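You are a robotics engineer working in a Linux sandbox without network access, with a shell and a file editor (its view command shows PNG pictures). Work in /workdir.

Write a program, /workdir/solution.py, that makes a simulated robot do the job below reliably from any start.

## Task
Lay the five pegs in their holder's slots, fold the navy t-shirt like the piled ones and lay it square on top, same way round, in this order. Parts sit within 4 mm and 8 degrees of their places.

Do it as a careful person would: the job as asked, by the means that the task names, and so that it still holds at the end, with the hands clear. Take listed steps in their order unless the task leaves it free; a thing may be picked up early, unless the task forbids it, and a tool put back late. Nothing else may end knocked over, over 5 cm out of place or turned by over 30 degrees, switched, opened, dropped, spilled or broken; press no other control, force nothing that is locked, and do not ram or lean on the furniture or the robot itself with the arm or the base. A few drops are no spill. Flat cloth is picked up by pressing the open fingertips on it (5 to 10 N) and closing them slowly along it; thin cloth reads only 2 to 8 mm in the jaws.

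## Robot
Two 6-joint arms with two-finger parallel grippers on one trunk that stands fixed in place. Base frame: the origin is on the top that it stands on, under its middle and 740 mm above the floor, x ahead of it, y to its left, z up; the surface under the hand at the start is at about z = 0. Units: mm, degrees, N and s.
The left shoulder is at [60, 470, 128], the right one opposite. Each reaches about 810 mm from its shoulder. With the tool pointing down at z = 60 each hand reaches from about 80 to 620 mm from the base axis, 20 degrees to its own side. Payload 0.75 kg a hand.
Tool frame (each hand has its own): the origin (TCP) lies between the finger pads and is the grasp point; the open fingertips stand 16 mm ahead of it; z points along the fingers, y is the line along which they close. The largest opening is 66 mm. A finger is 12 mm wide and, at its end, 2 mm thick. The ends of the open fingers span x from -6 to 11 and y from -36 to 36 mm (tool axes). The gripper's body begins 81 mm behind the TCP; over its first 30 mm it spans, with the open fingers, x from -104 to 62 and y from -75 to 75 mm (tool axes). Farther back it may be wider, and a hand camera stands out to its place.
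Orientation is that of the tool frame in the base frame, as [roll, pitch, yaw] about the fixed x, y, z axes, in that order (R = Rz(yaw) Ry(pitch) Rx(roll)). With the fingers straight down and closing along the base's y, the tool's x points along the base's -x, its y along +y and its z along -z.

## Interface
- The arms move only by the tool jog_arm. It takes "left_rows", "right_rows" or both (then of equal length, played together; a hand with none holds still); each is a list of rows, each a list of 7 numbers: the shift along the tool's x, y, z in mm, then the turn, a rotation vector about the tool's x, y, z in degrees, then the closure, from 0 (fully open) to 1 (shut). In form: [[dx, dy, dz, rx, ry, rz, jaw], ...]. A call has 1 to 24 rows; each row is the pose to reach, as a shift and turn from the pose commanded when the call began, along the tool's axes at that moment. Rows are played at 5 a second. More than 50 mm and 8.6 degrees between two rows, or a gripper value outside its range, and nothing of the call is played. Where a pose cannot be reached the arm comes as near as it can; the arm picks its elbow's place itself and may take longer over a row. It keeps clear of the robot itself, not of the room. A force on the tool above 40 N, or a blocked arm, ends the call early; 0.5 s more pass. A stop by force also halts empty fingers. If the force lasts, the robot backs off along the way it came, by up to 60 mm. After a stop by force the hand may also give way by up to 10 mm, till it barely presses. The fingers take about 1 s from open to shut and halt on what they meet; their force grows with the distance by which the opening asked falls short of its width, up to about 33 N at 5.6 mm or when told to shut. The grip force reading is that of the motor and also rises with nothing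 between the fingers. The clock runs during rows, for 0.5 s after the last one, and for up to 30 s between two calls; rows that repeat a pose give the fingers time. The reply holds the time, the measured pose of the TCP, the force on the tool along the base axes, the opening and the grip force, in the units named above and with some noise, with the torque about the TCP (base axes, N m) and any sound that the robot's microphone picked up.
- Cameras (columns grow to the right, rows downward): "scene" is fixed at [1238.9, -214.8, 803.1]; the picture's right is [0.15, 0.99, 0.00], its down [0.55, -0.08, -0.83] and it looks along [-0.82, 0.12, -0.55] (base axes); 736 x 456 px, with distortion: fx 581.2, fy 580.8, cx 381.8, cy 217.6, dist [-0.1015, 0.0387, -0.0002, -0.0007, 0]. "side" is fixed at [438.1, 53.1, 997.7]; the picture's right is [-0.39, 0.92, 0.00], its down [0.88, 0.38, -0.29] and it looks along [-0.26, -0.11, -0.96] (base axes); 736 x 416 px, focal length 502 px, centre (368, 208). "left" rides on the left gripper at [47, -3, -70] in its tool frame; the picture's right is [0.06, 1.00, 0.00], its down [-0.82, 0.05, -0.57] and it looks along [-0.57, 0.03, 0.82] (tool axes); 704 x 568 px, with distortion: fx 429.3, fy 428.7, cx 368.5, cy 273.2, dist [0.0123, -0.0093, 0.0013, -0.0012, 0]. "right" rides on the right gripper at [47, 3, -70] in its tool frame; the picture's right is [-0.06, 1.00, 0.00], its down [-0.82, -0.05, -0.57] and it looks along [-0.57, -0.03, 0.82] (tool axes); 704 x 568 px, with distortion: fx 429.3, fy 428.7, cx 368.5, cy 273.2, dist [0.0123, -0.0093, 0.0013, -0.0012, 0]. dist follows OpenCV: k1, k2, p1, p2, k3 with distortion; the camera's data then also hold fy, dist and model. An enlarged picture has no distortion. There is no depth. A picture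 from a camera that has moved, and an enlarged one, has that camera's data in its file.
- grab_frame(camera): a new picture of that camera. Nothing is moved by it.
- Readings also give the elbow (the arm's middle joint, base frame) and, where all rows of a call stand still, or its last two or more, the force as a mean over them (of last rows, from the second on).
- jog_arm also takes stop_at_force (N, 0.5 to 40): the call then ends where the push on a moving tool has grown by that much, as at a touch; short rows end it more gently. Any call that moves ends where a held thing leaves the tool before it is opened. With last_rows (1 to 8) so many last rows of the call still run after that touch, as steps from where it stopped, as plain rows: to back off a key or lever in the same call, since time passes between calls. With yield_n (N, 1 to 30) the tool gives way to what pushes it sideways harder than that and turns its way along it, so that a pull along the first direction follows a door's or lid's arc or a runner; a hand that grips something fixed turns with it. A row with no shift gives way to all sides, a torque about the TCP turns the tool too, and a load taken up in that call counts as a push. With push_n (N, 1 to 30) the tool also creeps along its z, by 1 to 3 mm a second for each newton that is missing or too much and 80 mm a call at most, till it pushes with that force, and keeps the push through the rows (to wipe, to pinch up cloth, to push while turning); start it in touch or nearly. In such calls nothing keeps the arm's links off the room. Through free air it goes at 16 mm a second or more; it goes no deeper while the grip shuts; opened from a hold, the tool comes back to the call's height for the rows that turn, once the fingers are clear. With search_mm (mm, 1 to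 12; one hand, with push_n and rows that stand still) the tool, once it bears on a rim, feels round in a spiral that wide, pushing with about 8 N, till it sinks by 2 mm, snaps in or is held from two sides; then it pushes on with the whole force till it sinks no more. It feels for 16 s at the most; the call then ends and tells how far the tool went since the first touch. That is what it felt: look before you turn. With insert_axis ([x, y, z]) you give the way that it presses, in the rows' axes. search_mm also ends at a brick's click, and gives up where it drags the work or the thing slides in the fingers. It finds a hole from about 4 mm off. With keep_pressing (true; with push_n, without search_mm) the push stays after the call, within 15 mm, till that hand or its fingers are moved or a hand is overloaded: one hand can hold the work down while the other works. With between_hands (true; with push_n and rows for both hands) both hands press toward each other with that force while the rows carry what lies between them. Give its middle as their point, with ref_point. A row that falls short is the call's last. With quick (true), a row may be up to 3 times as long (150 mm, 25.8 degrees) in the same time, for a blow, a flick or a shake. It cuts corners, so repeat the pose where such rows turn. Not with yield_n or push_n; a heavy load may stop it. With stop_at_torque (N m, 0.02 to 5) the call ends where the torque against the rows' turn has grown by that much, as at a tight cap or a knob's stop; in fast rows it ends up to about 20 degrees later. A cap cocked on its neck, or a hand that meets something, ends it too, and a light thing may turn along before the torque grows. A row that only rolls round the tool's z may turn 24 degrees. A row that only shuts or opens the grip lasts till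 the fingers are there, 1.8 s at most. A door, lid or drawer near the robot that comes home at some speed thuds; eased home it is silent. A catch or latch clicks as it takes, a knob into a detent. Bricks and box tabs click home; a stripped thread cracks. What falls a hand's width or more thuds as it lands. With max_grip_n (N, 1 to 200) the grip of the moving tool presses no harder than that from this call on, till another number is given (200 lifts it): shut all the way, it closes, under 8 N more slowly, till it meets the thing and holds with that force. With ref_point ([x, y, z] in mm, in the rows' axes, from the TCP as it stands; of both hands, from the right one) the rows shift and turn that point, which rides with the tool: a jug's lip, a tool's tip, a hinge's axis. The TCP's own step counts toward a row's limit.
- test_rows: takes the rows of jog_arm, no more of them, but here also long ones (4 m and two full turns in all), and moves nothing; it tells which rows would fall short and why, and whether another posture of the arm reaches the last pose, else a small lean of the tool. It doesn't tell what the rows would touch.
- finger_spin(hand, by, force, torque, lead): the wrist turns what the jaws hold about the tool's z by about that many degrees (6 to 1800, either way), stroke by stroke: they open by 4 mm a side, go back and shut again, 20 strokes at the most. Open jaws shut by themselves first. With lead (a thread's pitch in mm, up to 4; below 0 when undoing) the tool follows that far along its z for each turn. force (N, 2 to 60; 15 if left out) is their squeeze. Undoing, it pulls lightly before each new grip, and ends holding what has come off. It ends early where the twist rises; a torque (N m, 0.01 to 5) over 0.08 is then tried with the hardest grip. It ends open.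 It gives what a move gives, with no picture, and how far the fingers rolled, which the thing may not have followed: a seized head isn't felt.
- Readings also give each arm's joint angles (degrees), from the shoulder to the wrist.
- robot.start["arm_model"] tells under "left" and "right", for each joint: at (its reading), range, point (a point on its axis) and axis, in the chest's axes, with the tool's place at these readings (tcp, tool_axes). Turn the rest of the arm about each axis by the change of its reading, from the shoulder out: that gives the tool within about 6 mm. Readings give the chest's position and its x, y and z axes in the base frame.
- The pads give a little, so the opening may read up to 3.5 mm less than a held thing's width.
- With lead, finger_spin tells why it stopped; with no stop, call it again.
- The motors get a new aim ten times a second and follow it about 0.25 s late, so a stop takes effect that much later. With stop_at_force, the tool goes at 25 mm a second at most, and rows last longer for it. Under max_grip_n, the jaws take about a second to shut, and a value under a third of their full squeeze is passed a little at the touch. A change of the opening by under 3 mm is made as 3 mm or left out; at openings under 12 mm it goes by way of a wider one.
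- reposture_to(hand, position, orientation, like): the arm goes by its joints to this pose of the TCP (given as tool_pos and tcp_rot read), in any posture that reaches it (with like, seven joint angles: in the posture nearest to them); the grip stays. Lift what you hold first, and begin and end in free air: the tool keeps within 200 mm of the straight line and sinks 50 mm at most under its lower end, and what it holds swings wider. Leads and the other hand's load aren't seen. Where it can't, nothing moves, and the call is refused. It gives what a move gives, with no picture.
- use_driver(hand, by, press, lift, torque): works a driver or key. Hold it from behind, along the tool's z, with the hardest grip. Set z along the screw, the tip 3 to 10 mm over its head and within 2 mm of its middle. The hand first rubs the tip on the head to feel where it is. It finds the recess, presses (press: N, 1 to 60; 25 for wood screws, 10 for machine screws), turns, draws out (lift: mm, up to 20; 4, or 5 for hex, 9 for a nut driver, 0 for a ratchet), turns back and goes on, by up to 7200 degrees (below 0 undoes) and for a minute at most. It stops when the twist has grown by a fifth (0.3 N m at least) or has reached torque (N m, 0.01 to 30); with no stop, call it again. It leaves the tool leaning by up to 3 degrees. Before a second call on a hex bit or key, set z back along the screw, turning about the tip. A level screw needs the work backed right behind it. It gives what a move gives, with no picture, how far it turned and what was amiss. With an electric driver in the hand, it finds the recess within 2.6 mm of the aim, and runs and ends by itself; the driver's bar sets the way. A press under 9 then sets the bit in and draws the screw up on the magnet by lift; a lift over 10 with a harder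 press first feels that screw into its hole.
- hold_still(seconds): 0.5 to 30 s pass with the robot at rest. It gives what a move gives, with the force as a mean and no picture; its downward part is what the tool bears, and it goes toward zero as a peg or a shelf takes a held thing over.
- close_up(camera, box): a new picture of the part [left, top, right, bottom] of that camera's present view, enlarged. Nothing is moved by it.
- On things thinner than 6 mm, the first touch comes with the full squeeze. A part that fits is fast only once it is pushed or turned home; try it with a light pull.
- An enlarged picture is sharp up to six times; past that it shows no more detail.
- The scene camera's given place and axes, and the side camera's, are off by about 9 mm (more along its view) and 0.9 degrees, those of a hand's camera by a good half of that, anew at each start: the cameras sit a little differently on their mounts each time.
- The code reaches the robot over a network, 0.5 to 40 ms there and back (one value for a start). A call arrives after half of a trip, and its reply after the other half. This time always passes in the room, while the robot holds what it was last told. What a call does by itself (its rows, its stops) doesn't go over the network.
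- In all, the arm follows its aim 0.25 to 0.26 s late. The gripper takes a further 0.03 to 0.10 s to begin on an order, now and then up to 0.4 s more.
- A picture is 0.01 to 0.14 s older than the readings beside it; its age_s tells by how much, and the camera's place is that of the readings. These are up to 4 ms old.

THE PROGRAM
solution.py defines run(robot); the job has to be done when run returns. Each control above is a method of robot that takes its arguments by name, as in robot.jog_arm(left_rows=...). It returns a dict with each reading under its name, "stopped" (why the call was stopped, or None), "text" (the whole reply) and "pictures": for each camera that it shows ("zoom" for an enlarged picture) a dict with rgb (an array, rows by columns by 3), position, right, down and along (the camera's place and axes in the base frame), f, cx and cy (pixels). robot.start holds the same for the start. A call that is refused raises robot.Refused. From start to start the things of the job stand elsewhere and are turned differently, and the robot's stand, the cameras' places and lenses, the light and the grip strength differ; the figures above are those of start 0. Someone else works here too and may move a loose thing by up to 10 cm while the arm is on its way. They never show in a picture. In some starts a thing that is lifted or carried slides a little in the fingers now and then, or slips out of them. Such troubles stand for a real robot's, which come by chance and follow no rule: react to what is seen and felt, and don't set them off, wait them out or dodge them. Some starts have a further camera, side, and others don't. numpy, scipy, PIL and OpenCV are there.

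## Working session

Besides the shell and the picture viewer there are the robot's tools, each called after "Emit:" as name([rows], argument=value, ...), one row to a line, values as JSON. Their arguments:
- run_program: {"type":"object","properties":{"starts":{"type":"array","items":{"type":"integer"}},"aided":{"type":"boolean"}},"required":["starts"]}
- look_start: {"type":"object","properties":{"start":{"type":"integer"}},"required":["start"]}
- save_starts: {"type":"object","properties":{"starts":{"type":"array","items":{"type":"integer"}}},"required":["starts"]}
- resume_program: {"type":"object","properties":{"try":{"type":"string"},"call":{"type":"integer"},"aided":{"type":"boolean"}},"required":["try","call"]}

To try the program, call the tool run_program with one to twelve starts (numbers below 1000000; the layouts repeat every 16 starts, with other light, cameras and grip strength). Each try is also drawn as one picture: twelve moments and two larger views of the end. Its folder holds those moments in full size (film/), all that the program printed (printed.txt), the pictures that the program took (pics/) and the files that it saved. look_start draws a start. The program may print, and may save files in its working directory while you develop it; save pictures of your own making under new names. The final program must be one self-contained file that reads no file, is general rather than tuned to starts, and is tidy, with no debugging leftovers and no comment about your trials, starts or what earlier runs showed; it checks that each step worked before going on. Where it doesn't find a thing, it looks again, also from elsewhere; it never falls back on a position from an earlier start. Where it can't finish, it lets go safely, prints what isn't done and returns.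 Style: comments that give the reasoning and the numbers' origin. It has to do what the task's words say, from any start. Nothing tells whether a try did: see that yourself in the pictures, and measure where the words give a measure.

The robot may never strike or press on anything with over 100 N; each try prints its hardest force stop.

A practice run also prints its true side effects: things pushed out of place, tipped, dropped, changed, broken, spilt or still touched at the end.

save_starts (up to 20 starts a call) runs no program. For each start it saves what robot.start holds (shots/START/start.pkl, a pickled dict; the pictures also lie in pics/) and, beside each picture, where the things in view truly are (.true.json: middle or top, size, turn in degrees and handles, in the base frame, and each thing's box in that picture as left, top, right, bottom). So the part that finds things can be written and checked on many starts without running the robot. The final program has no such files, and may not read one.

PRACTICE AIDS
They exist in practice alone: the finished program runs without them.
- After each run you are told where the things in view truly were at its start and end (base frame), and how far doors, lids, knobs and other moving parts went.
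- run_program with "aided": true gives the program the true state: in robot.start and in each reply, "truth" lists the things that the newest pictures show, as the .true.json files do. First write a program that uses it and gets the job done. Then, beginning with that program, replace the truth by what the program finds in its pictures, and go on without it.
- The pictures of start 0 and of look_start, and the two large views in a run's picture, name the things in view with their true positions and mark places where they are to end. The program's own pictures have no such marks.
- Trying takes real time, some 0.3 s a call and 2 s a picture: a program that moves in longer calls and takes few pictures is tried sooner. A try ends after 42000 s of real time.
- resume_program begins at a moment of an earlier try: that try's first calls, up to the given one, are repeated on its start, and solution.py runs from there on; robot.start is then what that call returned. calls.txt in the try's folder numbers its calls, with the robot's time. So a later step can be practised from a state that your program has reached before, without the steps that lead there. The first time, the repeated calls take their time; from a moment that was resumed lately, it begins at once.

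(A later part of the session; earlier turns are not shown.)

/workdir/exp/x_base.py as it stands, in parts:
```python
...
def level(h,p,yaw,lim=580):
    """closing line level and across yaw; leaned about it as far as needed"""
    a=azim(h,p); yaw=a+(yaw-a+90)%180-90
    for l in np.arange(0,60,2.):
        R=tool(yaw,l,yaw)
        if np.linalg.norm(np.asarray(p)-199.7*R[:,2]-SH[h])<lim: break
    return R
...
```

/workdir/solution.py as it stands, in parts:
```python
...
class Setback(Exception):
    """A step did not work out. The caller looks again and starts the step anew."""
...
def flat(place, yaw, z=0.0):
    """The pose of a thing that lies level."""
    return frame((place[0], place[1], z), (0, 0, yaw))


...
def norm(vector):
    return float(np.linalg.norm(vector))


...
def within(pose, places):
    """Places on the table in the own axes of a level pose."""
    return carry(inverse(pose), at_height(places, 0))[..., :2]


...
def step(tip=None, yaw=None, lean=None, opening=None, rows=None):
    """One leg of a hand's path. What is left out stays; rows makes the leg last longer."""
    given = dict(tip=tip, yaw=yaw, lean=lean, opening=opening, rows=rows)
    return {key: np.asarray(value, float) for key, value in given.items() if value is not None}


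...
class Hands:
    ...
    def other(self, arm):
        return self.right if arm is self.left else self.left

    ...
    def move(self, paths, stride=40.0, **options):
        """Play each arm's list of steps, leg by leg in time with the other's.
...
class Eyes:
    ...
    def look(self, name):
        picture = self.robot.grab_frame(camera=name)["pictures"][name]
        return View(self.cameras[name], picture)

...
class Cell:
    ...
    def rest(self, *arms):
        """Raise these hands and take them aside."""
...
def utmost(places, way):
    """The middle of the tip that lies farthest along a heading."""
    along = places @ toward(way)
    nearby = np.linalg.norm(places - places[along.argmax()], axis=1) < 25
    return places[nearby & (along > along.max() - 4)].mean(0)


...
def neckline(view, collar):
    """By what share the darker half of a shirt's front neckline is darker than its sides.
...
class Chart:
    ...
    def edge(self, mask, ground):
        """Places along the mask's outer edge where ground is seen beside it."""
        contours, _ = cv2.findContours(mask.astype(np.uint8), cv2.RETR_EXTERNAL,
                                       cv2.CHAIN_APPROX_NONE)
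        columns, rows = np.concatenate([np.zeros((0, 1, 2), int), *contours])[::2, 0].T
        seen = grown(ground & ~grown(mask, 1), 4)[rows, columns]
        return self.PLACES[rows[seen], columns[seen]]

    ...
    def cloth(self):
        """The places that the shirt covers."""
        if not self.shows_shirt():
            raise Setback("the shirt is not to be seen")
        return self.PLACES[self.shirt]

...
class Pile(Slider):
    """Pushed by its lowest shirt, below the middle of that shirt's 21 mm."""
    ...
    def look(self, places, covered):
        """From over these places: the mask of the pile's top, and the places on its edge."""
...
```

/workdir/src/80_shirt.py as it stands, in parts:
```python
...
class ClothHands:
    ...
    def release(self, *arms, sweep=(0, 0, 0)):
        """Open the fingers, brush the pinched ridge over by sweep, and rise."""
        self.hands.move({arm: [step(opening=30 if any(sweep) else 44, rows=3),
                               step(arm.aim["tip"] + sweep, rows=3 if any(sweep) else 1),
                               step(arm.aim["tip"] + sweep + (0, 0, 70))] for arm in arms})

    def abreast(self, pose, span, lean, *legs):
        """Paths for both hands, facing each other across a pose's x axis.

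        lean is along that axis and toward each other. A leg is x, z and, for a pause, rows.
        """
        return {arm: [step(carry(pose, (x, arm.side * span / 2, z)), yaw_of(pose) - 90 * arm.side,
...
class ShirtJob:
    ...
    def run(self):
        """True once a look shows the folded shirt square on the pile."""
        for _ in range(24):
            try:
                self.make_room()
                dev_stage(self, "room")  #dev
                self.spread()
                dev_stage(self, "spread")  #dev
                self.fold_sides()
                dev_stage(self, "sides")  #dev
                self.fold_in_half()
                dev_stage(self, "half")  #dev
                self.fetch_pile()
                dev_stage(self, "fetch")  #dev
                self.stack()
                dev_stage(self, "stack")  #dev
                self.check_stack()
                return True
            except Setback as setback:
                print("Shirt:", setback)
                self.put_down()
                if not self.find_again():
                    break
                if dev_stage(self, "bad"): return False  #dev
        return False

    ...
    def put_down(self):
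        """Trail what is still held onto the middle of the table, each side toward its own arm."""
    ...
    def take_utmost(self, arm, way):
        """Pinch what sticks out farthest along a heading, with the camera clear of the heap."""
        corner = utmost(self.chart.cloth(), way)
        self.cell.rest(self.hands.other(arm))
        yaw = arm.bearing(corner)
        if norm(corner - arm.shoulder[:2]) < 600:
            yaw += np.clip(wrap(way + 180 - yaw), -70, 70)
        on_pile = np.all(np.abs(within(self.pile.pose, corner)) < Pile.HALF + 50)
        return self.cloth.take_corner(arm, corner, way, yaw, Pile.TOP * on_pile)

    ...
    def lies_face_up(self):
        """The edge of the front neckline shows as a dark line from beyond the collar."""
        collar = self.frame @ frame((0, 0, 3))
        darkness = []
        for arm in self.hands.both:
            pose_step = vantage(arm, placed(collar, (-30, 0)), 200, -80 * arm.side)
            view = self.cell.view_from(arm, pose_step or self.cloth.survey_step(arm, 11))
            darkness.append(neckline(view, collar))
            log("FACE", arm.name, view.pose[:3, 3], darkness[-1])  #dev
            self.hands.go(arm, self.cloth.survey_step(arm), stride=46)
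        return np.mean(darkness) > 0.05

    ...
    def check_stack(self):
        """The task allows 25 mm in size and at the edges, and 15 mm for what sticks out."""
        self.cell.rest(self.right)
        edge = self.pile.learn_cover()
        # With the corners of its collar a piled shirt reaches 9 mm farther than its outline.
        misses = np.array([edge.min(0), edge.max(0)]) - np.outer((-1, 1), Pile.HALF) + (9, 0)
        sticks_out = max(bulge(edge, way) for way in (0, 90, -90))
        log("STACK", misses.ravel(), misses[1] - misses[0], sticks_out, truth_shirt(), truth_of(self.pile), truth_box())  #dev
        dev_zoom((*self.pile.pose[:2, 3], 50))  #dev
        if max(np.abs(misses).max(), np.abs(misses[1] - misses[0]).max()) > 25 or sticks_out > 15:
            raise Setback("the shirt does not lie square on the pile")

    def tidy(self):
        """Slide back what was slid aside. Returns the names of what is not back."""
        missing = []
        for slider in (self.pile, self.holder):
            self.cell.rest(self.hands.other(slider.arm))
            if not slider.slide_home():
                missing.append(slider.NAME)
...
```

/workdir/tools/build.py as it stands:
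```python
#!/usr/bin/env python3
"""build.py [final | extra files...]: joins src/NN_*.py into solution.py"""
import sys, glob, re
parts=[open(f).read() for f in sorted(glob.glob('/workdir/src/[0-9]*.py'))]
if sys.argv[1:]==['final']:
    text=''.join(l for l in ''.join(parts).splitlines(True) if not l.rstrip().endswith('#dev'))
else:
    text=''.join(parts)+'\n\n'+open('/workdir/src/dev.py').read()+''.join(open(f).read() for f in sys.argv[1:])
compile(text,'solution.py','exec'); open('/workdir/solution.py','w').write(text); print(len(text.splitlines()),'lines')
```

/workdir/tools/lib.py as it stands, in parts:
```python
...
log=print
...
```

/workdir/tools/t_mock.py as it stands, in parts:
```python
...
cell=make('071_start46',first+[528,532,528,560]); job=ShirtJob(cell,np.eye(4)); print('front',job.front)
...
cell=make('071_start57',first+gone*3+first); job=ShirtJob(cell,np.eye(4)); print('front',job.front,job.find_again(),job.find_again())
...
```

```bash
cd /workdir; cat src/70_slide.py; sed -n 1,140p src/60_cloth_sight.py
```

```text
# ------------------------------------------------------------------- sliding

def number(place):
    """A place or a way on the table as x + iy; a product then turns it."""
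    return place[..., 0] + 1j * place[..., 1]


def pair(value):
    return np.stack([np.real(value), np.imag(value)], -1)


class Slider:
    """A firm thing that one hand slides elsewhere for a while, and then back to its place.

    The open fingertips push low on one of its sides. It then moves square to that side,
    and follows them along an arc. Its pose is planned as the complex numbers middle and along.
    """

    NAME = HALF = OPENING = None
    GAP = 32.0  # the fingers come down this far from the side
    # A stroke is one of these ways in the thing's own axes, bends (per mm) and lengths.
    WAYS, BENDS, LENGTHS = np.ix_([1, 1j, -1, -1j], np.radians(np.linspace(-0.3, 0.3, 11)),
                                  np.arange(0, 420, 14.0))
    # The feet of the pole and of the arms, as middle and radius.
    FEET = (((0, 0), 45), (SHOULDERS["left"][:2], 110), (SHOULDERS["right"][:2], 110))

    def __init__(self, cell, arm, table):
        self.cell, self.hands, self.arm, self.table = cell, cell.hands, arm, table
        self.pose = self.home = None
        feet = np.min([np.linalg.norm(Chart.PLACES - middle, axis=-1) - radius
                       for middle, radius in self.FEET], axis=0)
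        self.room = np.minimum(feet, Chart.depth(table)) - 10  # what each cell has to spare

    def locate(self):
        raise NotImplementedError

    def postures(self):
        """How the fingers may push, best first: their lean and the height of their tips."""
        raise NotImplementedError

    def corners(self, middle, along):
        """Far left, near left, near right and far right, on the last axis."""
        own = number(self.HALF * [(1, 1), (-1, 1), (-1, -1), (1, -1)])
        return np.expand_dims(middle, -1) + np.multiply.outer(along, own)

    @staticmethod
    def numbers(pose):
        return number(pose[:, 3]), number(pose[:, 0])

    def corners_at(self, pose):
        return self.corners(*self.numbers(pose))

    def slide(self, shortfall, cloth=None):
        """Push until shortfall(corners), a distance from what is wanted, is under 12 mm.

        cloth is a mask to keep off; it is given on the way out, and not on the way back.
        Returns the shortfall that is left.
        """
        for strokes_left in range(9, -1, -1):
            self.locate()
            left = shortfall(self.corners_at(self.pose))
            log("  slide", self.NAME, self.pose[:2, 3], round(yaw_of(self.pose), 1), round(left), truth_of(self))  #dev
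            stroke = strokes_left and left > 12 and self.best_stroke(shortfall, cloth)
            if not stroke:
                return left
            if self.home is None:
                self.home = self.pose
            self.push(*stroke)

    def slide_home(self):
        """True if it is well within the 50 mm and 30 degrees that the task allows."""
        if self.home is None:
            return True
        home = self.corners_at(self.home)
        self.slide(lambda corners: np.abs(corners - home).mean(-1) - 4)
        off = inverse(self.home) @ self.pose
        return norm(off[:2, 3]) < 38 and abs(yaw_of(off)) < 22

    def strokes(self, middle, along):
        """Where all strokes take it from some poses, with the fingertips' place and way."""
        turns = self.BENDS * self.LENGTHS
        start = np.multiply.outer(along, self.WAYS)
        middle = (np.expand_dims(middle, (-1, -2, -3))
                  + start * self.LENGTHS * np.sinc(turns / 2 / np.pi) * np.exp(0.5j * turns))
        way = start * np.exp(1j * turns)
        # The table's friction resists a turn at the mean radius, 0.55 of that of the corners.
        offset = self.BENDS * (0.55 * norm(self.HALF)) ** 2
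        tip = middle - way * (np.abs(pair(self.WAYS)) @ self.HALF + 1j * offset)
        return middle, way / self.WAYS, tip, way

    def hand_fits(self, tip, way):
        """The hand reaches there, and its camera keeps off the arm's foot and the pole."""
        shoulder, camera = number(self.arm.shoulder), tip - 65 * way
        return ((abs(camera - shoulder) < 570) & (np.minimum(abs(tip), abs(camera)) > 75)
                & (np.minimum(abs(tip - shoulder), abs(camera - shoulder)) > 195))

    def best_stroke(self, shortfall, cloth):
        """The first of the two strokes that do most good, as (way, bend, length) indices."""
        off_cloth = np.full(self.room.shape, 1e3) if cloth is None else -Chart.depth(cloth) - 35

        def spare(middle, along):
            corners = self.corners(middle, along)
            outline = np.linspace(corners, np.roll(corners, 1, -1), 4, endpoint=False)
            return Chart.values(np.minimum(self.room, off_cloth), pair(outline)).min((0, -1))

        def costs(middle, along, tip, way):
            start = tip - self.GAP * way
            free = (spare(middle, along) >= least) & self.hand_fits(tip, way)
            can_start = self.hand_fits(start, way) & (Chart.values(off_cloth, pair(start)) > 0)
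            free &= can_start[..., :1]
            free = np.logical_and.accumulate(free, -1)
            if cloth is not None:  # on the way out, only what can be undone from the other side
                free &= self.hand_fits(2 * middle - start, -way)
            effort = 8 + self.LENGTHS * (0.05 + 8 * np.abs(self.BENDS))
            return np.where(self.LENGTHS == 0, 0, np.where(free, effort, np.inf))

        # Where the thing stands or has stood in a margin, it may go on doing so.
        least = min(0, *(spare(*self.numbers(pose)) - 2
                         for pose in (self.pose, self.home if cloth is None else self.pose)))
        first = self.strokes(*self.numbers(self.pose))
        total = costs(*first)
        moved = np.isfinite(total) & (self.LENGTHS > 0)
        second = self.strokes(first[0][moved], first[1][moved])
        rest = costs(*second) + np.maximum(shortfall(self.corners(*second[:2])), 0)
        total[moved] += rest.min((1, 2, 3), initial=np.inf)
        total[..., 0] = shortfall(self.corners_at(self.pose))
        best = np.unravel_index(total.argmin(), total.shape)
        return best if best[2] else None

    def pushing(self, tip, way, roll):
        """The step for the fingertips at a place, leaning the way they push if they can."""
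        postures = self.postures()
        for lean, height in (*postures, (0, min(postures)[1])):
            pose = at_height(pair(tip), height), heading(pair(way)) + roll, lean * pair(way)
            if self.arm.reaches(tool_pose(*pose)):
                break
        return step(*pose, self.OPENING)

    def push(self, side, bend, length):
        middle, along, tips, ways = (values[side, bend, :length + 1]
                                     for values in self.strokes(*self.numbers(self.pose)))
        log("  stroke", side, pair(middle[-1]), round(heading(pair(along[-1]))))  #dev
        # The wrist cannot roll a full half turn, so toward its shoulder the hand pushes backward.
        arm = self.arm
        roll = 180 * (np.abs(np.angle(ways / (tips - number(arm.shoulder)), deg=True)).max() > 150)
        start = self.pushing(tips[0] - self.GAP * ways[0], ways[0], roll)
        self.hands.go(arm, self.cell.rise_step(arm, 150), raised(start, 140), raised(start, 45),
                      stride=46)
        self.hands.go(arm, start, stop_at_force=20)
        back = 0
        if norm(arm.tip - start["tip"]) < 15:  # or else it has come down on something
            # Too low the fingertips dig into the table, and too high they climb a rounded side.
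            # So their height is set with care, and felt again every 70 mm.
            self.hands.settle(arm, 1.3, tries=3, axes=np.eye(3)[2:])
            for part in np.array_split(np.arange(length + 1), length // 5 + 1):
                steps = (self.pushing(tips[index], ways[index], roll) for index in part)
                if not self.hands.go(arm, *steps, stride=18) or arm.miss()[2] > 4.5:
                    break
            end = part[-1]
            self.pose, back = flat(pair(middle[end]), heading(pair(along[end]))), 25 * ways[end]
        clear = at_height(arm.aim["tip"][:2] - pair(back), arm.aim["tip"][2] + 10)
        self.hands.go(arm, step(clear), step(at_height(clear, 150)))


class Holder(Slider):
    NAME, HALF, OPENING = "holder", HOLDER_SIZE / 2, 54.0

    def __init__(self, cell, table, pose):
        super().__init__(cell, cell.right, table)
        self.pose = pose

    def postures(self):
        return (12, 8.5), (25, 8.5)

    def locate(self):
        for distance in (200, 300, 380):
            pose_step = vantage(self.arm, self.pose[:2, 3], distance)
            view = self.cell.view_from(self.arm, pose_step or self.cell.rest_step(self.arm))
            found = find_holder(view, self.pose)
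            if found:
                turn = wrap(yaw_of(found[0]) - yaw_of(self.pose), 180)
                self.pose = flat(found[0][:2, 3], yaw_of(self.pose) + turn)
                return
        raise Setback("the holder is not to be seen")


class Pile(Slider):
    """Pushed by its lowest shirt, below the middle of that shirt's 21 mm."""

    NAME, HALF, OPENING = "pile", np.array([122, 107.0]), FULL_OPENING
    TOP = 41.0
    SIDE_LOOKS = ((350, 500), (350, 700), (350, 280))

    def __init__(self, cell, table):
        super().__init__(cell, cell.left, table)
        self.cover = None  # the outline that it has with the navy shirt on it

    def postures(self):
        """Leaning by 15 degrees the fingers' edges are upright; by 30 they miss the navy shirt."""
        return ((15, 5.5), (25, 6.5)) if self.cover is None else ((30, 8.5), (22, 7), (15, 5.5))

    def look(self, places, covered):
        """From over these places: the mask of the pile's top, and the places on its edge."""
        views = []
        for place in places:
            # Seen along its length it fits between the fingers.
            turn = 0 if self.pose is None else wrap(yaw_of(self.pose) - self.arm.bearing(place), 90)
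            pose_step = vantage(self.arm, place, 330, turn) or self.cell.rest_step(self.arm)
            views.append(self.cell.view_from(self.arm, pose_step))
        # Its rounded edges show 9 mm below its top; the navy shirt adds 30 mm.
        z = self.TOP - 9 + 30 * covered
        chart, floor = Chart(views, z), np.any([self.floor_behind(view, z) for view in views], 0)
        top = main_part(chart.grey & ~floor | chart.navy & self.table & covered)
        ground = chart.wood | (floor & chart.known if covered else chart.navy)
        return top, chart.edge(top, ground), chart

    def floor_behind(self, view, z):
        """The cells at level z through which a view sees the floor, which is as grey as a pile."""
        eye = view.pose[:3, 3]
        behind = eye[:2] + (Chart.PLACES - eye[:2]) * eye[2] / (eye[2] - z)
        return Chart.values(Chart.depth(self.table), behind) < 8

    def locate(self):
        """Look from where it was, or from elsewhere, until it is in the middle of a view."""
        covered = self.cover is not None
        for place in ([] if self.pose is None else [self.pose[:2, 3]]) + list(self.SIDE_LOOKS):
            for _ in range(3):
                top, edge, _ = self.look([place], covered)
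                if top.sum() * Chart.CELL ** 2 < 6000:  # an eighth of it
                    break
                middle = Chart.PLACES[top].mean(0)
                if len(edge) > 80 and norm(middle - place) < 70:
                    pose, misses = fit_outline(edge, self.cover if covered else PILE_OUTLINE,
                                               [flat(middle, yaw) for yaw in (-30, 0, 30)])
                    log("  pile", pose[:2, 3], round(yaw_of(pose), 1), np.percentile(misses, [50, 80, 95]))  #dev
                    if np.median(misses) < 12:
                        self.pose = pose
                        return
                place = middle
        raise Setback("the pile is not to be seen")

    def learn_cover(self):
        """Learn its outline with the navy shirt on it. Returns that shirt's edge, in own axes."""
        _, edge, chart = self.look(placed(self.pose, [(-50, 0), (50, 0)]), True)
        navy_edge = chart.edge(chart.shirt, chart.known)
        if min(len(edge), len(navy_edge)) < 80:
            raise Setback("the shirt is not to be seen on the pile")
        self.cover = cv2.convexHull(within(self.pose, edge).astype(np.float32))[:, 0]
        return within(self.pose, navy_edge)
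# ------------------------------------------------------------- finding cloth

def mirrored(half):
    """The polygon that is symmetric about its x axis and has this half."""
    return np.array(half + [(x, -y) for x, y in reversed(half)], float)


# Both as measured in the hand camera. The flat shirt's origin is midway between the corners
# of its neck, with the hem toward -x; the pile's is its middle, with the collar toward -x.
SHIRT_OUTLINE = mirrored([(-11, 20), (0, 56), (-24, 100), (-52, 165), (-113, 263), (-194, 215),
                          (-194, 176), (-483, 175)])
PILE_OUTLINE = mirrored([(112, 94), (0, 102), (-88, 103), (-113, 92)])


def off_outline(places, corners):
    """How far each place lies from the nearest side of a polygon."""
    sides = np.roll(corners, -1, axis=0) - corners
    offsets = places[:, None] - corners
    along = np.clip((offsets * sides).sum(-1) / (sides ** 2).sum(-1), 0, 1)
    return np.linalg.norm(offsets - along[..., None] * sides, axis=-1).min(1)


def fit_outline(edge, corners, guesses):
    """The level pose that lays a polygon on the edge points, and how far off each of them is."""
    def misses(place):
        return off_outline(within(flat(place, place[2]), edge), corners)
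    fits = [least_squares(misses, [*guess[:2, 3], yaw_of(guess)], loss="soft_l1", f_scale=3,
                          x_scale=(1, 1, 0.4), max_nfev=40) for guess in guesses]
    best = min(fits, key=lambda fit: fit.cost)
    return flat(best.x, best.x[2]), best.fun


def bulge(edge, way):
    """How far an outline sticks out beyond the straight line of its side toward a heading."""
    out, along = within(flat((0, 0), way), edge).T
    corners = (along < along.min() + 20) | (along > along.max() - 20)
    side = (out > out.max() - 40) & ~corners
    if side.sum() < 10:
        return np.inf
    return (out - np.polyval(np.polyfit(along[side], out[side], 1), along))[side].max()


def utmost(places, way):
    """The middle of the tip that lies farthest along a heading."""
    along = places @ toward(way)
    nearby = np.linalg.norm(places - places[along.argmax()], axis=1) < 25
    return places[nearby & (along > along.max() - 4)].mean(0)


def end_width(rows):
    """A shape's width 50 mm from its low end, given the row (in mm) of each of its cells."""
    return Chart.CELL * np.mean([(rows == rows.min() + depth).sum() for depth in (40, 50, 60)])


def neckline(view, collar, reach=10):
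    """Search for a shirt's front neckline within reach of where its collar should be.

    The front is cut out some 55 mm deep and 108 wide; the back has no such line.
    Returns by what share the darker half of the line is darker than its sides, and how far
    to the side the whole line fits best.
    """
    shade = blurred(np.log(view.smooth[..., 2]), 0.6 * view.pixels_per_mm(collar[:3, 3]))
    across, shifts = np.linspace(-0.85, 0.85, 34), range(-reach, reach + 1, 2)
    places = np.array(list(itertools.product(shifts, shifts)))
    darkest, fits = 0.0, np.full(len(places), -np.inf)
    for depth in range(48, 67, 3):
        arc = np.column_stack([-depth * (1 - across ** 2) ** 0.75, 54 * across])
        normals = np.gradient(arc, axis=0)[:, ::-1] * (1, -1)
        normals /= np.linalg.norm(normals, axis=1, keepdims=True)
        inside, line, outside = (
            view.sample(shade, carry(collar, at_height(places[:, None] + arc + off * normals, 0)))
            for off in (-4, 0, 4))
        valley = np.minimum(inside, outside) - line
        darkest = max(darkest, np.median(valley.reshape(len(places), 2, -1), axis=2).max())
        fits = np.maximum(fits, valley.mean(1))
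    return darkest, places[fits.argmax(), 1]


def solid(mask, radius=2):
    """The mask without specks and thin streaks."""
    return cv2.morphologyEx(mask.astype(np.uint8), cv2.MORPH_OPEN, disc(radius)) > 0


def main_part(mask, weights=1.0):
    """The connected part of a mask that weighs most."""
    _, labels = cv2.connectedComponents(solid(mask).astype(np.uint8))
    totals = np.bincount(labels.ravel(), (weights * (labels > 0)).ravel())
    return (labels == totals.argmax()) & (labels > 0)


class Chart:
    """The level z of a plane (the table's unless given), each cell from its best view.

    The best view is the one that looks at the cell most squarely and from nearest.
    """

    CELL = 2.0
    PLACES = np.stack(np.meshgrid(np.arange(30, 680, CELL), np.arange(-640, 820, CELL),
                                  indexing="ij"), -1)

    def __init__(self, views, z=4.0, plane=np.eye(4)):
        points = carry(plane, at_height(self.PLACES, z))
        best, layers = np.zeros(points.shape[:2]), np.zeros(points.shape[:2] + (4,))
        for view in views:
            rays = points - view.pose[:3, 3]
            merit = ((rays @ plane[:3, 2]) ** 2 / np.linalg.norm(rays, axis=-1) ** 3
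                     * (view.sample(view.clear, points) > 0.99))
            shown = np.dstack([view.navy, view.grey, view.wood, np.log(view.smooth[..., 2])])
            layers[merit > best] = view.sample(shown, points)[merit > best]
            best = np.maximum(best, merit)
        self.known = best > 0
        self.navy, self.grey, self.wood = np.moveaxis(layers[..., :3] > 0.5, -1, 0)
        self.shade = layers[..., 3]
        # Deep folds are too dark for any colour, and would cut the shirt in parts. A part
        # that hangs in the air is charted large and far off, and so counts for little.
        self.shirt = main_part(self.navy | ~self.known & ~solid(~self.navy, 5), best)
        log_chart(self, views, points)  #dev

    @classmethod
    def values(cls, layer, places):
        """A layer's values at some places."""
        cells = (np.asarray(places, float) - cls.PLACES[0, 0]) / cls.CELL
        return map_coordinates(np.asarray(layer, float), np.moveaxis(cells, -1, 0), order=1,
                               mode="nearest")

    @classmethod
    def depth(cls, mask):
        """How far each cell lies inside a mask; below zero outside it."""
        inside, outside = (cv2.distanceTransform(part.astype(np.uint8), cv2.DIST_L2, 5)
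                           for part in (mask, ~mask))
        return cls.CELL * np.clip(inside - outside, -1e3, 1e3)

    def edge(self, mask, ground):
        """Places along the mask's outer edge where ground is seen beside it."""
        contours, _ = cv2.findContours(mask.astype(np.uint8), cv2.RETR_EXTERNAL,
                                       cv2.CHAIN_APPROX_NONE)
        columns, rows = np.concatenate([np.zeros((0, 1, 2), int), *contours])[::2, 0].T
        seen = grown(ground & ~grown(mask, 1), 4)[rows, columns]
        return self.PLACES[rows[seen], columns[seen]]
```

```bash
cd /workdir; cat src/20_arm.py; cat tools/t_mock2.py; cat tools/t_collar.py; sed -n 1,40p src/10_geometry.py
```

```text
# ---------------------------------------------------------------------- arms

# From robot.start["arm_model"]: with all joints at zero an arm stands straight up.
SHOULDERS = {"left": np.array([60.0, 470, 128]), "right": np.array([60.0, -470, 128])}
UPPER_ARM, FOREARM, HAND = 305.9, 300.0, 199.7
JOINT_AXES = np.eye(3)[[2, 1, 1, 2, 1, 2]]
LINKS = (0, 0, UPPER_ARM, FOREARM, 0, 0)
# The joints' ranges less some 5 degrees; the elbow stays 18 degrees short of straight.
JOINT_LOW = np.array([-170, -85, 18, -170, -100, -170])
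JOINT_HIGH = np.array([170, 77, 160, 170, 121, 170])
# Rough masses (kg) and their centres on the upper arm, the forearm and the hand.
MASSES = ((1, 0.8, (0, 0, 153)), (2, 0.8, (0, 0, 150)), (5, 0.9, (-15, 0, 70)))
# The soft joints rest this far below their command per N m of that weight,
# and friction keeps them this far behind it (degrees, from command less reading).
DROOP = np.array([0, 0.12, 0.16, 0.5, 0.5, 0])
FRICTION = np.array([0.3, 0.55, 0.6, 0.22, 0.24, 0.33])

TIP = np.array([3.3, 0, 16])  # between the fingertips, in the tool frame
FULL_OPENING = 66.0
FINGERS_DOWN = frame(turn=(0, 180, 0))


def joint_frames(joints):
    """Each joint's pose about the shoulder."""
    steps = (frame((0, 0, link), axis * angle)
             for link, axis, angle in zip(LINKS, JOINT_AXES, joints))
    return list(itertools.accumulate(steps, np.matmul))


def weight_torques(joints):
    """What the arm's own weight puts on each joint, in N m."""
    frames = np.array(joint_frames(joints))
    axes = np.einsum("jab,jb->ja", frames[:, :3, :3], JOINT_AXES)
    torques = np.zeros(6)
    for link, mass, centre in MASSES:
        lever = carry(frames[link], centre) - frames[:, :3, 3]
        moment = 9.8e-3 * mass * (lever[:, 0] * axes[:, 1] - lever[:, 1] * axes[:, 0])
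        torques[:link + 1] += moment[:link + 1]
    return torques


def tool_pose(tip, yaw, lean):
    """Fingers down with the camera behind them as seen along yaw, then leaned.

    lean is a level vector: the way the fingers point, as long as the angle.
    """
    return (frame(tip, (lean[1], -lean[0], 0)) @ frame(turn=(0, 0, yaw))
            @ FINGERS_DOWN @ frame(-TIP))


class Arm:
    """One arm: its kinematics, the errors of its readings and where it was sent."""

    # The errors of the readings, with their likely sizes: the joints' zeros, the
    # joints' give per N m, the place of the shoulder, and the camera's mount.
    ERROR_SIZES = np.array([1.5, 1.5, 1.5, 3, 3, 3] + [0.001, 0.15, 0.2, 1, 1.5, 0.001]
                           + [3, 3, 1.5] + [5, 5, 5, 0.4, 0.4, 0.4])

    def __init__(self, name, start):
        self.name = name
        self.side = 1 if name == "left" else -1
        self.shoulder = SHOULDERS[name]
        self.errors = np.zeros(len(self.ERROR_SIZES))
        self.joints = np.zeros(6)
        # What is added to the joints' commands: always, and in the way that each is going.
        self.trim, self.friction, self.going = np.zeros(6), FRICTION.copy(), np.zeros(6)
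        self.take(start)
        self.mount = inverse(self.read) @ picture_pose(start["pictures"][name])
        self.command = self.read
        self.aim = dict(tip=self.tip, yaw=0.0, lean=np.zeros(2), opening=FULL_OPENING)

    def take(self, reply):
        """Keep this arm's readings from a reply."""
        self.read = frame(reply[self.name + "_tool_pos"])
        self.read[:3, :3] = Rotation.from_euler(
            "xyz", reply[self.name + "_tcp_rot"], degrees=True).as_matrix()
        self.joints = self.joints_for(self.read)
        self.width = reply[self.name + "_grip_width"]
        self.force = np.array(reply[self.name + "_ft_force"], float)

    def forward(self, joints):
        return frame(self.shoulder) @ joint_frames(joints)[-1] @ frame((0, 0, HAND))

    def joints_for(self, pose):
        """Inverse kinematics, elbow up. Beyond its reach the elbow comes out straight."""
        wrist = pose[:3, 3] - HAND * pose[:3, 2] - self.shoulder
        cosine = (wrist @ wrist - UPPER_ARM ** 2 - FOREARM ** 2) / (2 * UPPER_ARM * FOREARM)
        elbow = np.degrees(np.arccos(np.clip(cosine, -1, 1)))
        waist = heading(wrist)
        pitch = (heading((wrist[2], norm(wrist[:2])))
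                 - heading(FOREARM * toward(elbow) + (UPPER_ARM, 0)))
        rest = inverse(frame(turn=(0, 0, waist)) @ frame(turn=(0, pitch + elbow, 0))) @ pose
        twist, bend = heading(rest[:2, 2]), np.degrees(np.arccos(np.clip(rest[2, 2], -1, 1)))
        roll = heading((-rest[2, 0], rest[2, 1]))
        if abs(twist) > 120:  # the same pose with the wrist bent upward
            twist, bend, roll = wrap(twist + 180), -bend, wrap(roll + 180)
        return np.array([waist, pitch, elbow, twist, bend, roll])

    def true_pose(self, joints, torques, errors):
        """Where the tool really is at these readings."""
        return frame(errors[12:15]) @ self.forward(joints + errors[:6] + errors[6:12] * torques)

    def readings_for(self, pose):
        """The readings at which the tool really has this pose."""
        joints = self.joints_for(frame(-self.errors[12:15]) @ pose)
        return joints - self.errors[:6] - self.errors[6:12] * weight_torques(joints)

    @property
    def pose(self):
        return self.true_pose(self.joints, weight_torques(self.joints), self.errors)

    @property
    def tip(self):
        return carry(self.pose, TIP)

    def bearing(self, place):
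        return heading(np.asarray(place)[:2] - self.shoulder[:2])

    def reaches(self, pose):
        joints = self.joints_for(pose)
        read = joints - self.errors[:6]
        return joints[2] > JOINT_LOW[2] and all((JOINT_LOW - 3 < read) & (read < JOINT_HIGH))

    def lean_needed(self, tip, yaw, lean=(0, 0)):
        """The lean, with as much added away from the shoulder as the reach asks for."""
        outward = toward(self.bearing(tip))
        for extra in range(125):
            leaned = np.asarray(lean, float) + extra * outward
            joints = self.joints_for(tool_pose(tip, yaw, leaned))
            if (joints[2] > JOINT_LOW[2] and joints[1] < JOINT_HIGH[1]
                    and joints[4] - self.errors[4] < JOINT_HIGH[4]):
                return leaned
        raise Setback(f"the {self.name} hand cannot reach {np.round(tip)}")

    def pose_for(self, aim):
        return tool_pose(aim["tip"], aim["yaw"],
                         self.lean_needed(aim["tip"], aim["yaw"], aim["lean"]))

    def commands_for(self, aims):
        """Poses to command so that the tool follows the aims despite droop and friction."""
        before, poses = self.joints, []
        for aim in aims:
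            joints = self.readings_for(self.pose_for(aim))
            self.going = np.tanh(wrap(joints - before) / 0.15)
            poses.append(self.forward(joints + self.friction * self.going + self.trim
                                      - DROOP * weight_torques(joints)))
            before = joints
        return poses

    def miss(self):
        """How far the readings put the fingertips from their aim."""
        return self.tip - self.aim["tip"]


def step(tip=None, yaw=None, lean=None, opening=None, rows=None):
    """One leg of a hand's path. What is left out stays; rows makes the leg last longer."""
    given = dict(tip=tip, yaw=yaw, lean=lean, opening=opening, rows=rows)
    return {key: np.asarray(value, float) for key, value in given.items() if value is not None}


def raised(leg, height):
    """The same step with the fingertips higher."""
    return dict(leg, tip=leg["tip"] + (0, 0, height))


def step_to(tool):
    """The step that gives the tool this pose."""
    tilt = np.degrees(np.arccos(np.clip(-tool[2, 2], -1, 1)))
    lean = tilt * toward(heading(tool[:2, 2]))
    upright = frame(turn=(-lean[1], lean[0], 0)) @ tool
    return step(carry(tool, TIP), yaw_of(upright) + 180, lean)


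class Hands:
    """Moves one arm or both along paths of the fingertips."""

    # jog_arm allows 24 rows, and 50 mm and 8.6 degrees from one row to the next.
    ROWS, SHIFT, TURN = 24, 49.0, 8.4

    def __init__(self, robot):
        self.robot = robot
        self.left, self.right = Arm("left", robot.start), Arm("right", robot.start)
        self.both = (self.left, self.right)

    def take(self, reply):
        for arm in self.both:
            arm.take(reply)
        self.clock = reply["clock"]  #dev

    def other(self, arm):
        return self.right if arm is self.left else self.left

    def anchor(self, arm):
        """Rows count from a command that no reading tells; reposture_to makes it known."""
        pose = arm.commands_for([arm.aim])[0]
        angles = Rotation.from_matrix(pose[:3, :3]).as_euler("xyz", degrees=True)
        now = self.robot.hold_still(seconds=0.5)[arm.name + "_joint angles"]
        with contextlib.suppress(self.robot.Refused):
            self.take(self.robot.reposture_to(hand=arm.name, position=pose[:3, 3].tolist(),
                                              orientation=angles.tolist(), like=list(now)))
            arm.command = pose

    def move(self, paths, stride=40.0, **options):
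        """Play each arm's list of steps, leg by leg in time with the other's.

        stride is the fingertips' way per row, at five rows a second.
        Returns False if the robot ended the move early.
        """
        aims = self._sample(paths, stride)
        poses = {arm: arm.commands_for(aims[arm]) for arm in paths}
        rows = list(self._within_limits(aims, poses))
        for first in range(0, len(rows), self.ROWS):
            if not self._play(rows[first:first + self.ROWS], options):
                return False
        return True

    def go(self, arm, *steps, **options):
        return self.move({arm: steps}, **options)

    def press(self, paths, force):
        """Play the steps while the tools, which lean alike, push down with this force."""
        down = np.mean([-arm.command[2, :3] for arm in paths], axis=0)
        ended = self.move(paths, push_n=force, insert_axis=down.tolist())
        # The robot has moved its command by itself. That lies at the reading where the table
        # bears 7 N of the arm, and by the whole droop above it where the arm hangs free.
        for arm in paths:
            hanging = np.clip(1 - arm.force[2] / 7, 0, 1) if ended else 1
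            arm.command = arm.forward(arm.joints - hanging * DROOP * weight_torques(arm.joints))
            arm.aim = dict(arm.aim, tip=arm.tip)

    def settle(self, arm, tolerance, tries=4, axes=None):
        """Work off what friction and droop have left. Only for a tool in free air.

        With axes the tolerance holds along them, and three times as much otherwise.
        """
        for _ in range(tries):
            miss = arm.miss()
            if max(norm(miss) / 3, norm(miss if axes is None else axes @ miss)) < tolerance:
                break
            left_over = wrap(arm.readings_for(arm.pose_for(arm.aim)) - arm.joints)
            arm.trim = np.clip(arm.trim + 0.3 * left_over, -1.2, 1.2)
            arm.friction = np.clip(arm.friction + 0.3 * left_over * arm.going, 0, 2 * FRICTION)
            self.go(arm, step())

    def _sample(self, paths, stride):
        aims = {arm: [arm.aim] for arm in paths}
        for legs in itertools.zip_longest(*paths.values(), fillvalue={}):
            ends, count = {}, 1
            for arm, leg in zip(paths, legs):
                start = aims[arm][-1]
                end = ends[arm] = {key: leg.get(key, start[key]) for key in start}
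                # The wrist rolls half a turn to either side of the arm's own bearing.
                bearing = arm.bearing(end["tip"])
                end["yaw"] = bearing + wrap(end["yaw"] - bearing)
                swing = np.hypot(end["yaw"] - start["yaw"], norm(end["lean"] - start["lean"]))
                count = max(count, norm(end["tip"] - start["tip"]) / stride, swing / 7.2,
                            leg.get("rows", 1))
            count = int(np.ceil(count))
            for arm, end in ends.items():
                start = aims[arm][-1]
                aims[arm] += [{key: start[key] + (end[key] - start[key]) * row / count
                               for key in start} for row in range(1, count + 1)]
        return {arm: path[1:] for arm, path in aims.items()}

    def _within_limits(self, aims, poses):
        """Yield rows as {arm: (pose, aim)}, split where one would be too long."""
        last = {arm: arm.command for arm in aims}
        for row in range(len(next(iter(aims.values())))):
            changes = {}
            for arm in aims:
                change = inverse(last[arm]) @ poses[arm][row]
                changes[arm] = np.r_[change[:3, 3], turn_of(change)]
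            parts = 1 + int(max(max(norm(change[:3]) / self.SHIFT, norm(change[3:]) / self.TURN)
                                for change in changes.values()))
            for part in range(1, parts + 1):
                yield {arm: (nudged(last[arm], changes[arm] * part / parts), aims[arm][row])
                       for arm in aims}
            last = {arm: poses[arm][row] for arm in aims}

    def _play(self, rows, options):
        arguments = {}
        for arm in rows[0]:
            changes = [(inverse(arm.command) @ row[arm][0], row[arm][1]) for row in rows]
            arguments[arm.name + "_rows"] = [
                [*change[:3, 3].tolist(), *turn_of(change).tolist(),
                 float(np.clip(1 - aim["opening"] / FULL_OPENING, 0, 1))]
                for change, aim in changes]
        reply = self.robot.jog_arm(**arguments, **options)
        self.take(reply)
        for arm in rows[0]:
            arm.command, arm.aim = rows[-1][arm]
            log_move(arm, reply, len(rows))  #dev
            # After a stop or a shortfall the robot counts on from where the tool is.
            if reply["stopped"] or f"{arm.name} hand out of reach" in reply["text"]:
                arm.command = arm.forward(arm.joints)
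            if reply["stopped"]:
                nearest = min((row[arm][1] for row in rows),
                              key=lambda aim: norm(aim["tip"] - arm.tip))
                arm.aim = dict(nearest, tip=arm.tip)
        return not reply["stopped"]


exec(open('/workdir/tools/t_laid.py').read().split("v=raw(")[0])
exec(open('/workdir/tools/t_mock.py').read().split("first=next")[0])
first=next(last_pics('071_start46','table'))[0]
cell=make('071_start46',first); job=ShirtJob(cell,np.eye(4)); job.pile.pose=flat((330,500),0)
v=raw('073_start67'); cell.eyes.scene_place=v(0).pose[:3,3]
it=iter([323,325,423,425, 438,440,452,454,495,497,509,511,513]); cell.eyes.look=lambda n:(lambda k:(print('look',k),v(k))[1])(next(it))
for a in cell.hands.both: a.aim['opening']=np.array(0.)
job.trail(cell.left)
def tc(arm,*a): print('take',arm.name,a); arm.aim['opening']=np.array(0.); return 28
job.cloth.take_corner=tc; tc(cell.right)
print(job.find_sleeves({cell.left:28,cell.right:28}))
# the hang test on all recorded hangs
out=[]
for run in sorted(glob.glob('/workdir/runs/069_*')+glob.glob('/workdir/runs/07[01]_*')):
    name=os.path.basename(run); P=pics(name); r=Run(name,'room')
    for L,l in last_pics(name,'HANG'):
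        if int(l.split()[1])>255:
            cell.eyes.look=lambda n:r.view(P[L[-1]]); h=job.hanging((250,0),0); out.append((int(l.split()[1]),round(end_width(h)),int(h.min()),name[-2:]))
print(sorted(out))
exec(open('/workdir/tools/lib.py').read())
from pic import pics
import re
old={}; exec(open('/workdir/exp/final_074.py').read(),old)
def last_pics(name,key):
    last=[]
    for l in open(f'/workdir/runs/{name}/log.txt'):
        m=re.match(r'    pic (\d+)',l)
        if m: last.append(int(m[1]))
        if l.startswith(key): yield last[-3:],l
ims=[];names=[]
def measure(name,v,pose,extra=''):
    c=Chart([v],62); e=within(pose,c.edge(c.shirt,c.known)); mid=(e[:,1].min()+e[:,1].max())/2
    collar=pose@flat((-125,mid),180,62); t=time.time(); d,y=neckline(v,collar,40)
    print(name,'dark %.2f'%d,'off',-y,'mid %.0f'%mid,'size',(e.max(0)-e.min(0)).round(),extra,'%.2fs'%(time.time()-t))
    im=rectify(v,pose,62,(160,140),1); im=(255*(im/255)**.6).astype('u1'); im[:60,int(140+mid-y)]=(0,0,255); im[60:,int(140+mid)]=(0,255,0); ims.append(im); names.append(name)
for run in sorted(glob.glob('/workdir/runs/06[89]_*')+glob.glob('/workdir/runs/07[01]_*')):
    name=os.path.basename(run); S=sorted(glob.glob(run+'/stack*.pkl'),key=lambda f:(len(f),f))
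    if not S or len(glob.glob(run+'/pics/*.png'))<50: continue
    P=pics(name); r=Run(name,os.path.basename(S[-1])[:-4]); L=list(last_pics(name,'STACK'))
    if L and L[-1][0][-2] in P: measure(name[-2:],r.view(P[L[-1][0][-2]]),r.st['more']['pile']['pose'])
    if name[-2:] in('43','46'):
        S=sorted(glob.glob(run+'/spread*.pkl')); fr=pickle.load(open(S[-1],'rb'))['more']['job']['frame']@frame((0,0,3))
        for Lp,l in last_pics(name,'FACE'): v=r.view(P[Lp[-1]]); print('   face',l.split()[-1],old['neckline'](v,fr),neckline(v,fr)[0])
num=lambda f:int(os.path.basename(f).split('_')[0])
for name,true in (('073_start66',-1),('073_start67',-12),('073_start70',0),('076_start133',4),('076_start134',12),('076_start106',27),('076_start137',-10),('076_start128',13)):
    F=sorted(glob.glob(f'/workdir/runs/{name}/pics/*left.png'),key=num); cam=Camera('left')
    def view(f):
        p=json.load(open(f[:-4]+'.json')); p['rgb']=cv2.imread(f)[...,::-1].copy(); return View(cam,p)
    for f in F[:4]: cam.learn_wood(view(f))
    v=view(F[-1]); c=Chart([v],62); e=c.edge(c.shirt,c.known); pose,_=fit_outline(e,mirrored([(120,106),(-115,106)]),[flat(e.mean(0),0)])
    measure(name[9:],v,pose,'TRUE %d'%true)
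cv2.imwrite('/workdir/v/m.png',mont(ims,8,230,names))
a=Arm('right',pickle.load(open('/workdir/shots/0/start.pkl','rb')))
for z in range(600,640,4):
    try: a.lean_needed(np.array([330,120.,z]),60)
    except Setback: print('limit',z); break
"""Lay five pegs in their holder, fold the navy t-shirt and lay it on the pile.

Lengths are in mm and angles in degrees, in the base frame unless said otherwise.
A pose is a 4 x 4 matrix. The table top is z = 0.
"""
import contextlib
import itertools
from functools import cached_property

import cv2
import numpy as np
from scipy.ndimage import map_coordinates
from scipy.optimize import least_squares
from scipy.spatial.transform import Rotation


class Setback(Exception):
    """A step did not work out. The caller looks again and starts the step anew."""


# ------------------------------------------------------------------ geometry

def frame(position=(0, 0, 0), turn=(0, 0, 0)):
    """The pose with this origin and this rotation vector."""
    pose = np.eye(4)
    pose[:3, :3] = cv2.Rodrigues(np.radians(np.asarray(turn, float)))[0]
    pose[:3, 3] = position
    return pose


def flat(place, yaw, z=0.0):
    """The pose of a thing that lies level."""
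    return frame((place[0], place[1], z), (0, 0, yaw))


def nudged(pose, change):
    """The pose shifted and turned along its own axes (three numbers each)."""
    return pose @ frame(change[:3], change[3:6])
```

```bash
cd /workdir; python3 - <<'EOF'
p='src/80_shirt.py'; s=open(p).read()
def rep(a,b):
    global s
    assert s.count(a)==1,a
    s=s.replace(a,b)
rep("darkness.append(neckline(view, collar))","darkness.append(neckline(view, collar)[0])")
rep('''        """Open the fingers, brush the pinched ridge over by sweep, and rise."""
        self.hands.move({arm: [step(opening=30 if any(sweep) else 44, rows=3),
                               step(arm.aim["tip"] + sweep, rows=3 if any(sweep) else 1),
                               step(arm.aim["tip"] + sweep + (0, 0, 70))] for arm in arms})
''','''        """Open the fingers, brush the pinched ridge over by sweep, and rise.

        A hand that is over 400 mm high stays there, since its reach ends at about 620.
        """
        ends = {arm: arm.aim["tip"] + sweep for arm in arms}
        self.hands.move({arm: [step(opening=30 if any(sweep) else 44, rows=3),
                               step(end, rows=3 if any(sweep) else 1),
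                               step(end + (0, 0, np.clip(400 - end[2], 0, 70)))]
                         for arm, end in ends.items()})
''')
rep('''                self.put_down()
''','''                with contextlib.suppress(Setback):  # the next look tells where the shirt is
                    self.put_down()
''')
rep('''        corner = utmost(self.chart.cloth(), way)
        self.cell.rest(self.hands.other(arm))
''','''        places = self.chart.cloth()
        corner = utmost(places, way)
        self.cell.rest(self.hands.other(arm))
''')
rep('''        on_pile = np.all(np.abs(within(self.pile.pose, corner)) < Pile.HALF + 50)
''','''        # A sleeve may end right beside the pile, so the cloth behind the corner tells its level.
        behind = places[np.linalg.norm(places - corner, axis=1) < 120].mean(0)
        on_pile = np.all(np.abs(within(self.pile.pose, behind)) < Pile.HALF + 30)
''')
rep('''            raise Setback("the shirt does not lie square on the pile")
''','''            raise Setback("the shirt does not lie square on the pile")
        middle = (edge[:, 1].min() + edge[:, 1].max()) / 2
        collar = self.pile.pose @ flat((-Pile.HALF[0] - 3, middle), 180, Pile.TOP + 21)
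        darkness, aside = neckline(self.cell.eyes.look("left"), collar, reach=40)
        log("COLLAR", darkness, aside)  #dev
        if darkness < 0.05 or abs(aside) > 25:
            raise Setback("the collar does not show in the middle on top")
''')
open(p,'w').write(s)
EOF
python3 tools/build.py final && python3 tools/lint.py all; grep -n "def rise_step" -A14 solution.py; grep -n "def rest" -A14 solution.py;  grep -n "def let_go" -A14 solution.py; cat tools/t_mock.py; cat tools/lib.py | head -60; cat tools/t_laid.py | head -30
```

```text
2386 lines
958:    def rise_step(self, arm, height=130):
959-        tip = arm.aim["tip"]
960-        return step(at_height(tip, max(tip[2], height)))
961-
962-    def view_from(self, arm, pose_step):
963-        # The step is held for two rows more, since a picture is older than its readings.
964-        self.hands.go(arm, self.rise_step(arm), pose_step, step(rows=2), stride=46)
965-        return self.eyes.look(arm.name)
966-
967-    def look_at(self, place, distance):
968-        """A view of a place on the table by the hand on whose side it is."""
969-        arm = self.left if place[1] > 0 else self.right
970-        self.rest(self.hands.other(arm))
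971-        return self.view_from(arm, vantage(arm, place, distance) or self.rest_step(arm))
972-
945:    def rest_step(self, arm):
946-        """Ahead of the arm's own shoulder and high: clear of the other arm and of the view."""
947-        return step((270, arm.side * 500, 300), 0, (0, 0), FULL_OPENING)
948-
949:    def rest(self, *arms):
950-        """Raise these hands and take them aside."""
951-        paths = {}
952-        for arm in arms:
953-            if norm(arm.aim["tip"] - self.rest_step(arm)["tip"]) > 1:
954-                paths[arm] = [self.rise_step(arm), self.rest_step(arm)]
955-        if paths:
956-            self.hands.move(paths, stride=46)
957-
958-    def rise_step(self, arm, height=130):
959-        tip = arm.aim["tip"]
960-        return step(at_height(tip, max(tip[2], height)))
961-
962-    def view_from(self, arm, pose_step):
963-        # The step is held for two rows more, since a picture is older than its readings.
973:    def let_go(self):
974-        """Lower what a hand still holds, open the fingers and rise."""
975-        for arm in self.hands.both:
976-            if arm.aim["opening"] < 5 and arm.width > 0.8:
977-                self.hands.go(arm, step(at_height(arm.aim["tip"], 25)), stop_at_force=15)
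978-            if arm.aim["opening"] < 30:
979-                self.hands.go(arm, step(opening=30))
980-            self.hands.go(arm, self.rise_step(arm))
981-
982-    def calibrate(self):
983-        for arm in self.hands.both:
984-            self.hands.anchor(arm)
985-        self.rest(*self.hands.both)
986-        self.eyes.study(self.eyes.look("scene"))
987-        for arm in self.hands.both:
exec(open('/workdir/tools/lib.py').read())
from pic import pics
import re
exec(open('/workdir/solution.py').read())
def make(name,seq):
    r=Run(name,'room'); P=pics(name); it=iter(seq)
    class R: start=pickle.load(open('/workdir/shots/0/start.pkl','rb')); Refused=KeyError
    cell=Cell(R); cell.eyes.look=lambda n: r.view(P[next(it)])
    def play(rows,options):
        for arm in rows[0]:
            arm.command,arm.aim=rows[-1][arm]; arm.joints=arm.joints_for(arm.command); arm.width=max(4,float(arm.aim['opening']))
            print('   ',arm.name,len(rows),arm.aim['tip'],arm.reaches(arm.command))
        return True
    cell.hands._play=play
    return cell
def last_pics(name,key):
    last=[]
    for l in open(f'/workdir/runs/{name}/log.txt'):
        m=re.match(r'    pic (\d+)',l)
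        if m: last.append(int(m[1]))
        if l.startswith(key): yield last[-3:],l
first=next(last_pics('071_start46','table'))[0]
cell=make('071_start46',first+[528,532,528,560]); job=ShirtJob(cell,np.eye(4)); print('front',job.front)
job.pile.pose=flat((330,500),0); cell.right.aim['opening']=np.array(0.); job.trail(cell.right)
first=next(last_pics('071_start57','table'))[0]; gone=list(last_pics('071_start57','PRINT Shirt: the shirt is not'))[3][0]
cell=make('071_start57',first+gone*3+first); job=ShirtJob(cell,np.eye(4)); print('front',job.front,job.find_again(),job.find_again())
# where the scene camera alone puts the loose end, against hand and scene together
for name in ('071_start46','071_start51'):
    r=Run(name,'room'); P=pics(name); out=[]
    for L,l in last_pics(name,'  corner'):
        if '[330.' in l and '10.]' in l:
            s=1 if 'left' in l else -1; sh=np.array([60,470*s]); p=np.array(re.findall(r'-?\d+\.\d*',l)[2:4],float)
            out.append((round(norm(utmost(Chart([r.view(P[L[-1]])]).cloth(),90*s)-sh)),round(norm(p-sh))))
    print(name,out)
import sys, glob, pickle, json, time, os
sys.path.insert(0,'/workdir/tools')
from mont import mont
exec(''.join(open(f).read() for f in sorted(glob.glob('/workdir/src/[0-8]*.py'))))
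np.set_printoptions(precision=1,suppress=True,linewidth=200)
log=print
_d=open('/workdir/src/dev.py').read(); exec(_d[_d.index('def chart_picture'):_d.index('def log_chart')])
def log_chart(*a): pass
class Run:
    def __init__(s,d,state='state'):
        s.d=f'/workdir/runs/{d}'; s.st=pickle.load(open(f'{s.d}/{state}.pkl' if '/' not in state else f'/workdir/runs/{state}.pkl','rb')); start=pickle.load(open('/workdir/shots/0/start.pkl','rb')); s.cams={}
        for n,c in s.st['cams'].items():
            arm=None
            if n!='scene': arm=Arm(n,start); arm.__dict__.update(s.st['arms'][n])
            cam=s.cams[n]=Camera(n,arm); cam.errors[:]=c['errors']; cam.wood_samples=c['wood_samples']; cam.fingers=c['fingers']
    def files(s,cam=''): return sorted(glob.glob(f'{s.d}/pics/*{cam}.png'))
    def view(s,n):
        f=n if isinstance(n,str) else glob.glob(f'{s.d}/pics/{n:03d}_*.png')[0]
        p=json.load(open(f[:-4]+'.json')); p['rgb']=cv2.imread(f)[...,::-1].copy(); return View(s.cams[os.path.basename(f)[:-4].split('_')[1]],p)
def rectify(v,pose,z,half=(60,100),res=6):
    g=np.stack(np.meshgrid(np.arange(-half[1],half[1],1/res),np.arange(-half[0],half[0],1/res)),-1)[...,::-1]
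    return v.sample(v.rgb[...,::-1],carry(pose,at_height(g,z))).clip(0,255).astype('u1')
exec(open('/workdir/tools/lib.py').read())
from pic import pics
import re
cases=[]
def raw(name):
    d='/workdir/runs/'+name; cam=Camera('scene')
    def view(n):
        f=d+f'/pics/{n:03d}_scene.png'; p=json.load(open(f[:-4]+'.json')); p['rgb']=cv2.imread(f)[...,::-1].copy(); return View(cam,p)
    cam.learn_wood(view(0)); return view
v=raw('073_start67')
for n in (454,513,541,602,668,698): cases.append(('S67 %d'%n,v(n)))
for n in (281,395,440,468,497,527,586,616,654,684,712,750,777): cases.append(('67 %d'%n,v(n)))
for run in sorted(glob.glob('/workdir/runs/06[89]_*')+glob.glob('/workdir/runs/07[01]_*')):
    name=os.path.basename(run); P=pics(name); r=Run(name,'room'); last=None
    if len(glob.glob(run+'/pics/*.png'))<50: continue
    for l in open(run+'/log.txt'):
        m=re.match(r'    pic (\d+)',l)
        if m: last=int(m[1])
        if l.startswith('  loose end') and last in P and 'scene' in P[last]: cases.append((name[-2:]+' %d'%last,r.view(P[last])))
rows=[]
for n,v in cases:
    c=Chart([v]); Pl=c.cloth(); d=Pl[:,0].max()-Pl[:,0]; w=[2*int((d==k).sum()) for k in(20,40,50,60,80,100)]
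    rows.append((np.mean(w[1:4]),n,int(Pl[:,0].max()),w,chart_picture(c,[v],4.0)[:270,170:470]))
rows.sort(key=lambda t:-t[0]); print(len(rows))
for r in rows[:30]: print(round(r[0]),*r[1:4])
cv2.imwrite('/workdir/v/m.png',mont([r[4] for r in rows[:24]],8,240,['%s w%d x%d'%(r[1],r[0],r[2]) for r in rows[:24]]))
```

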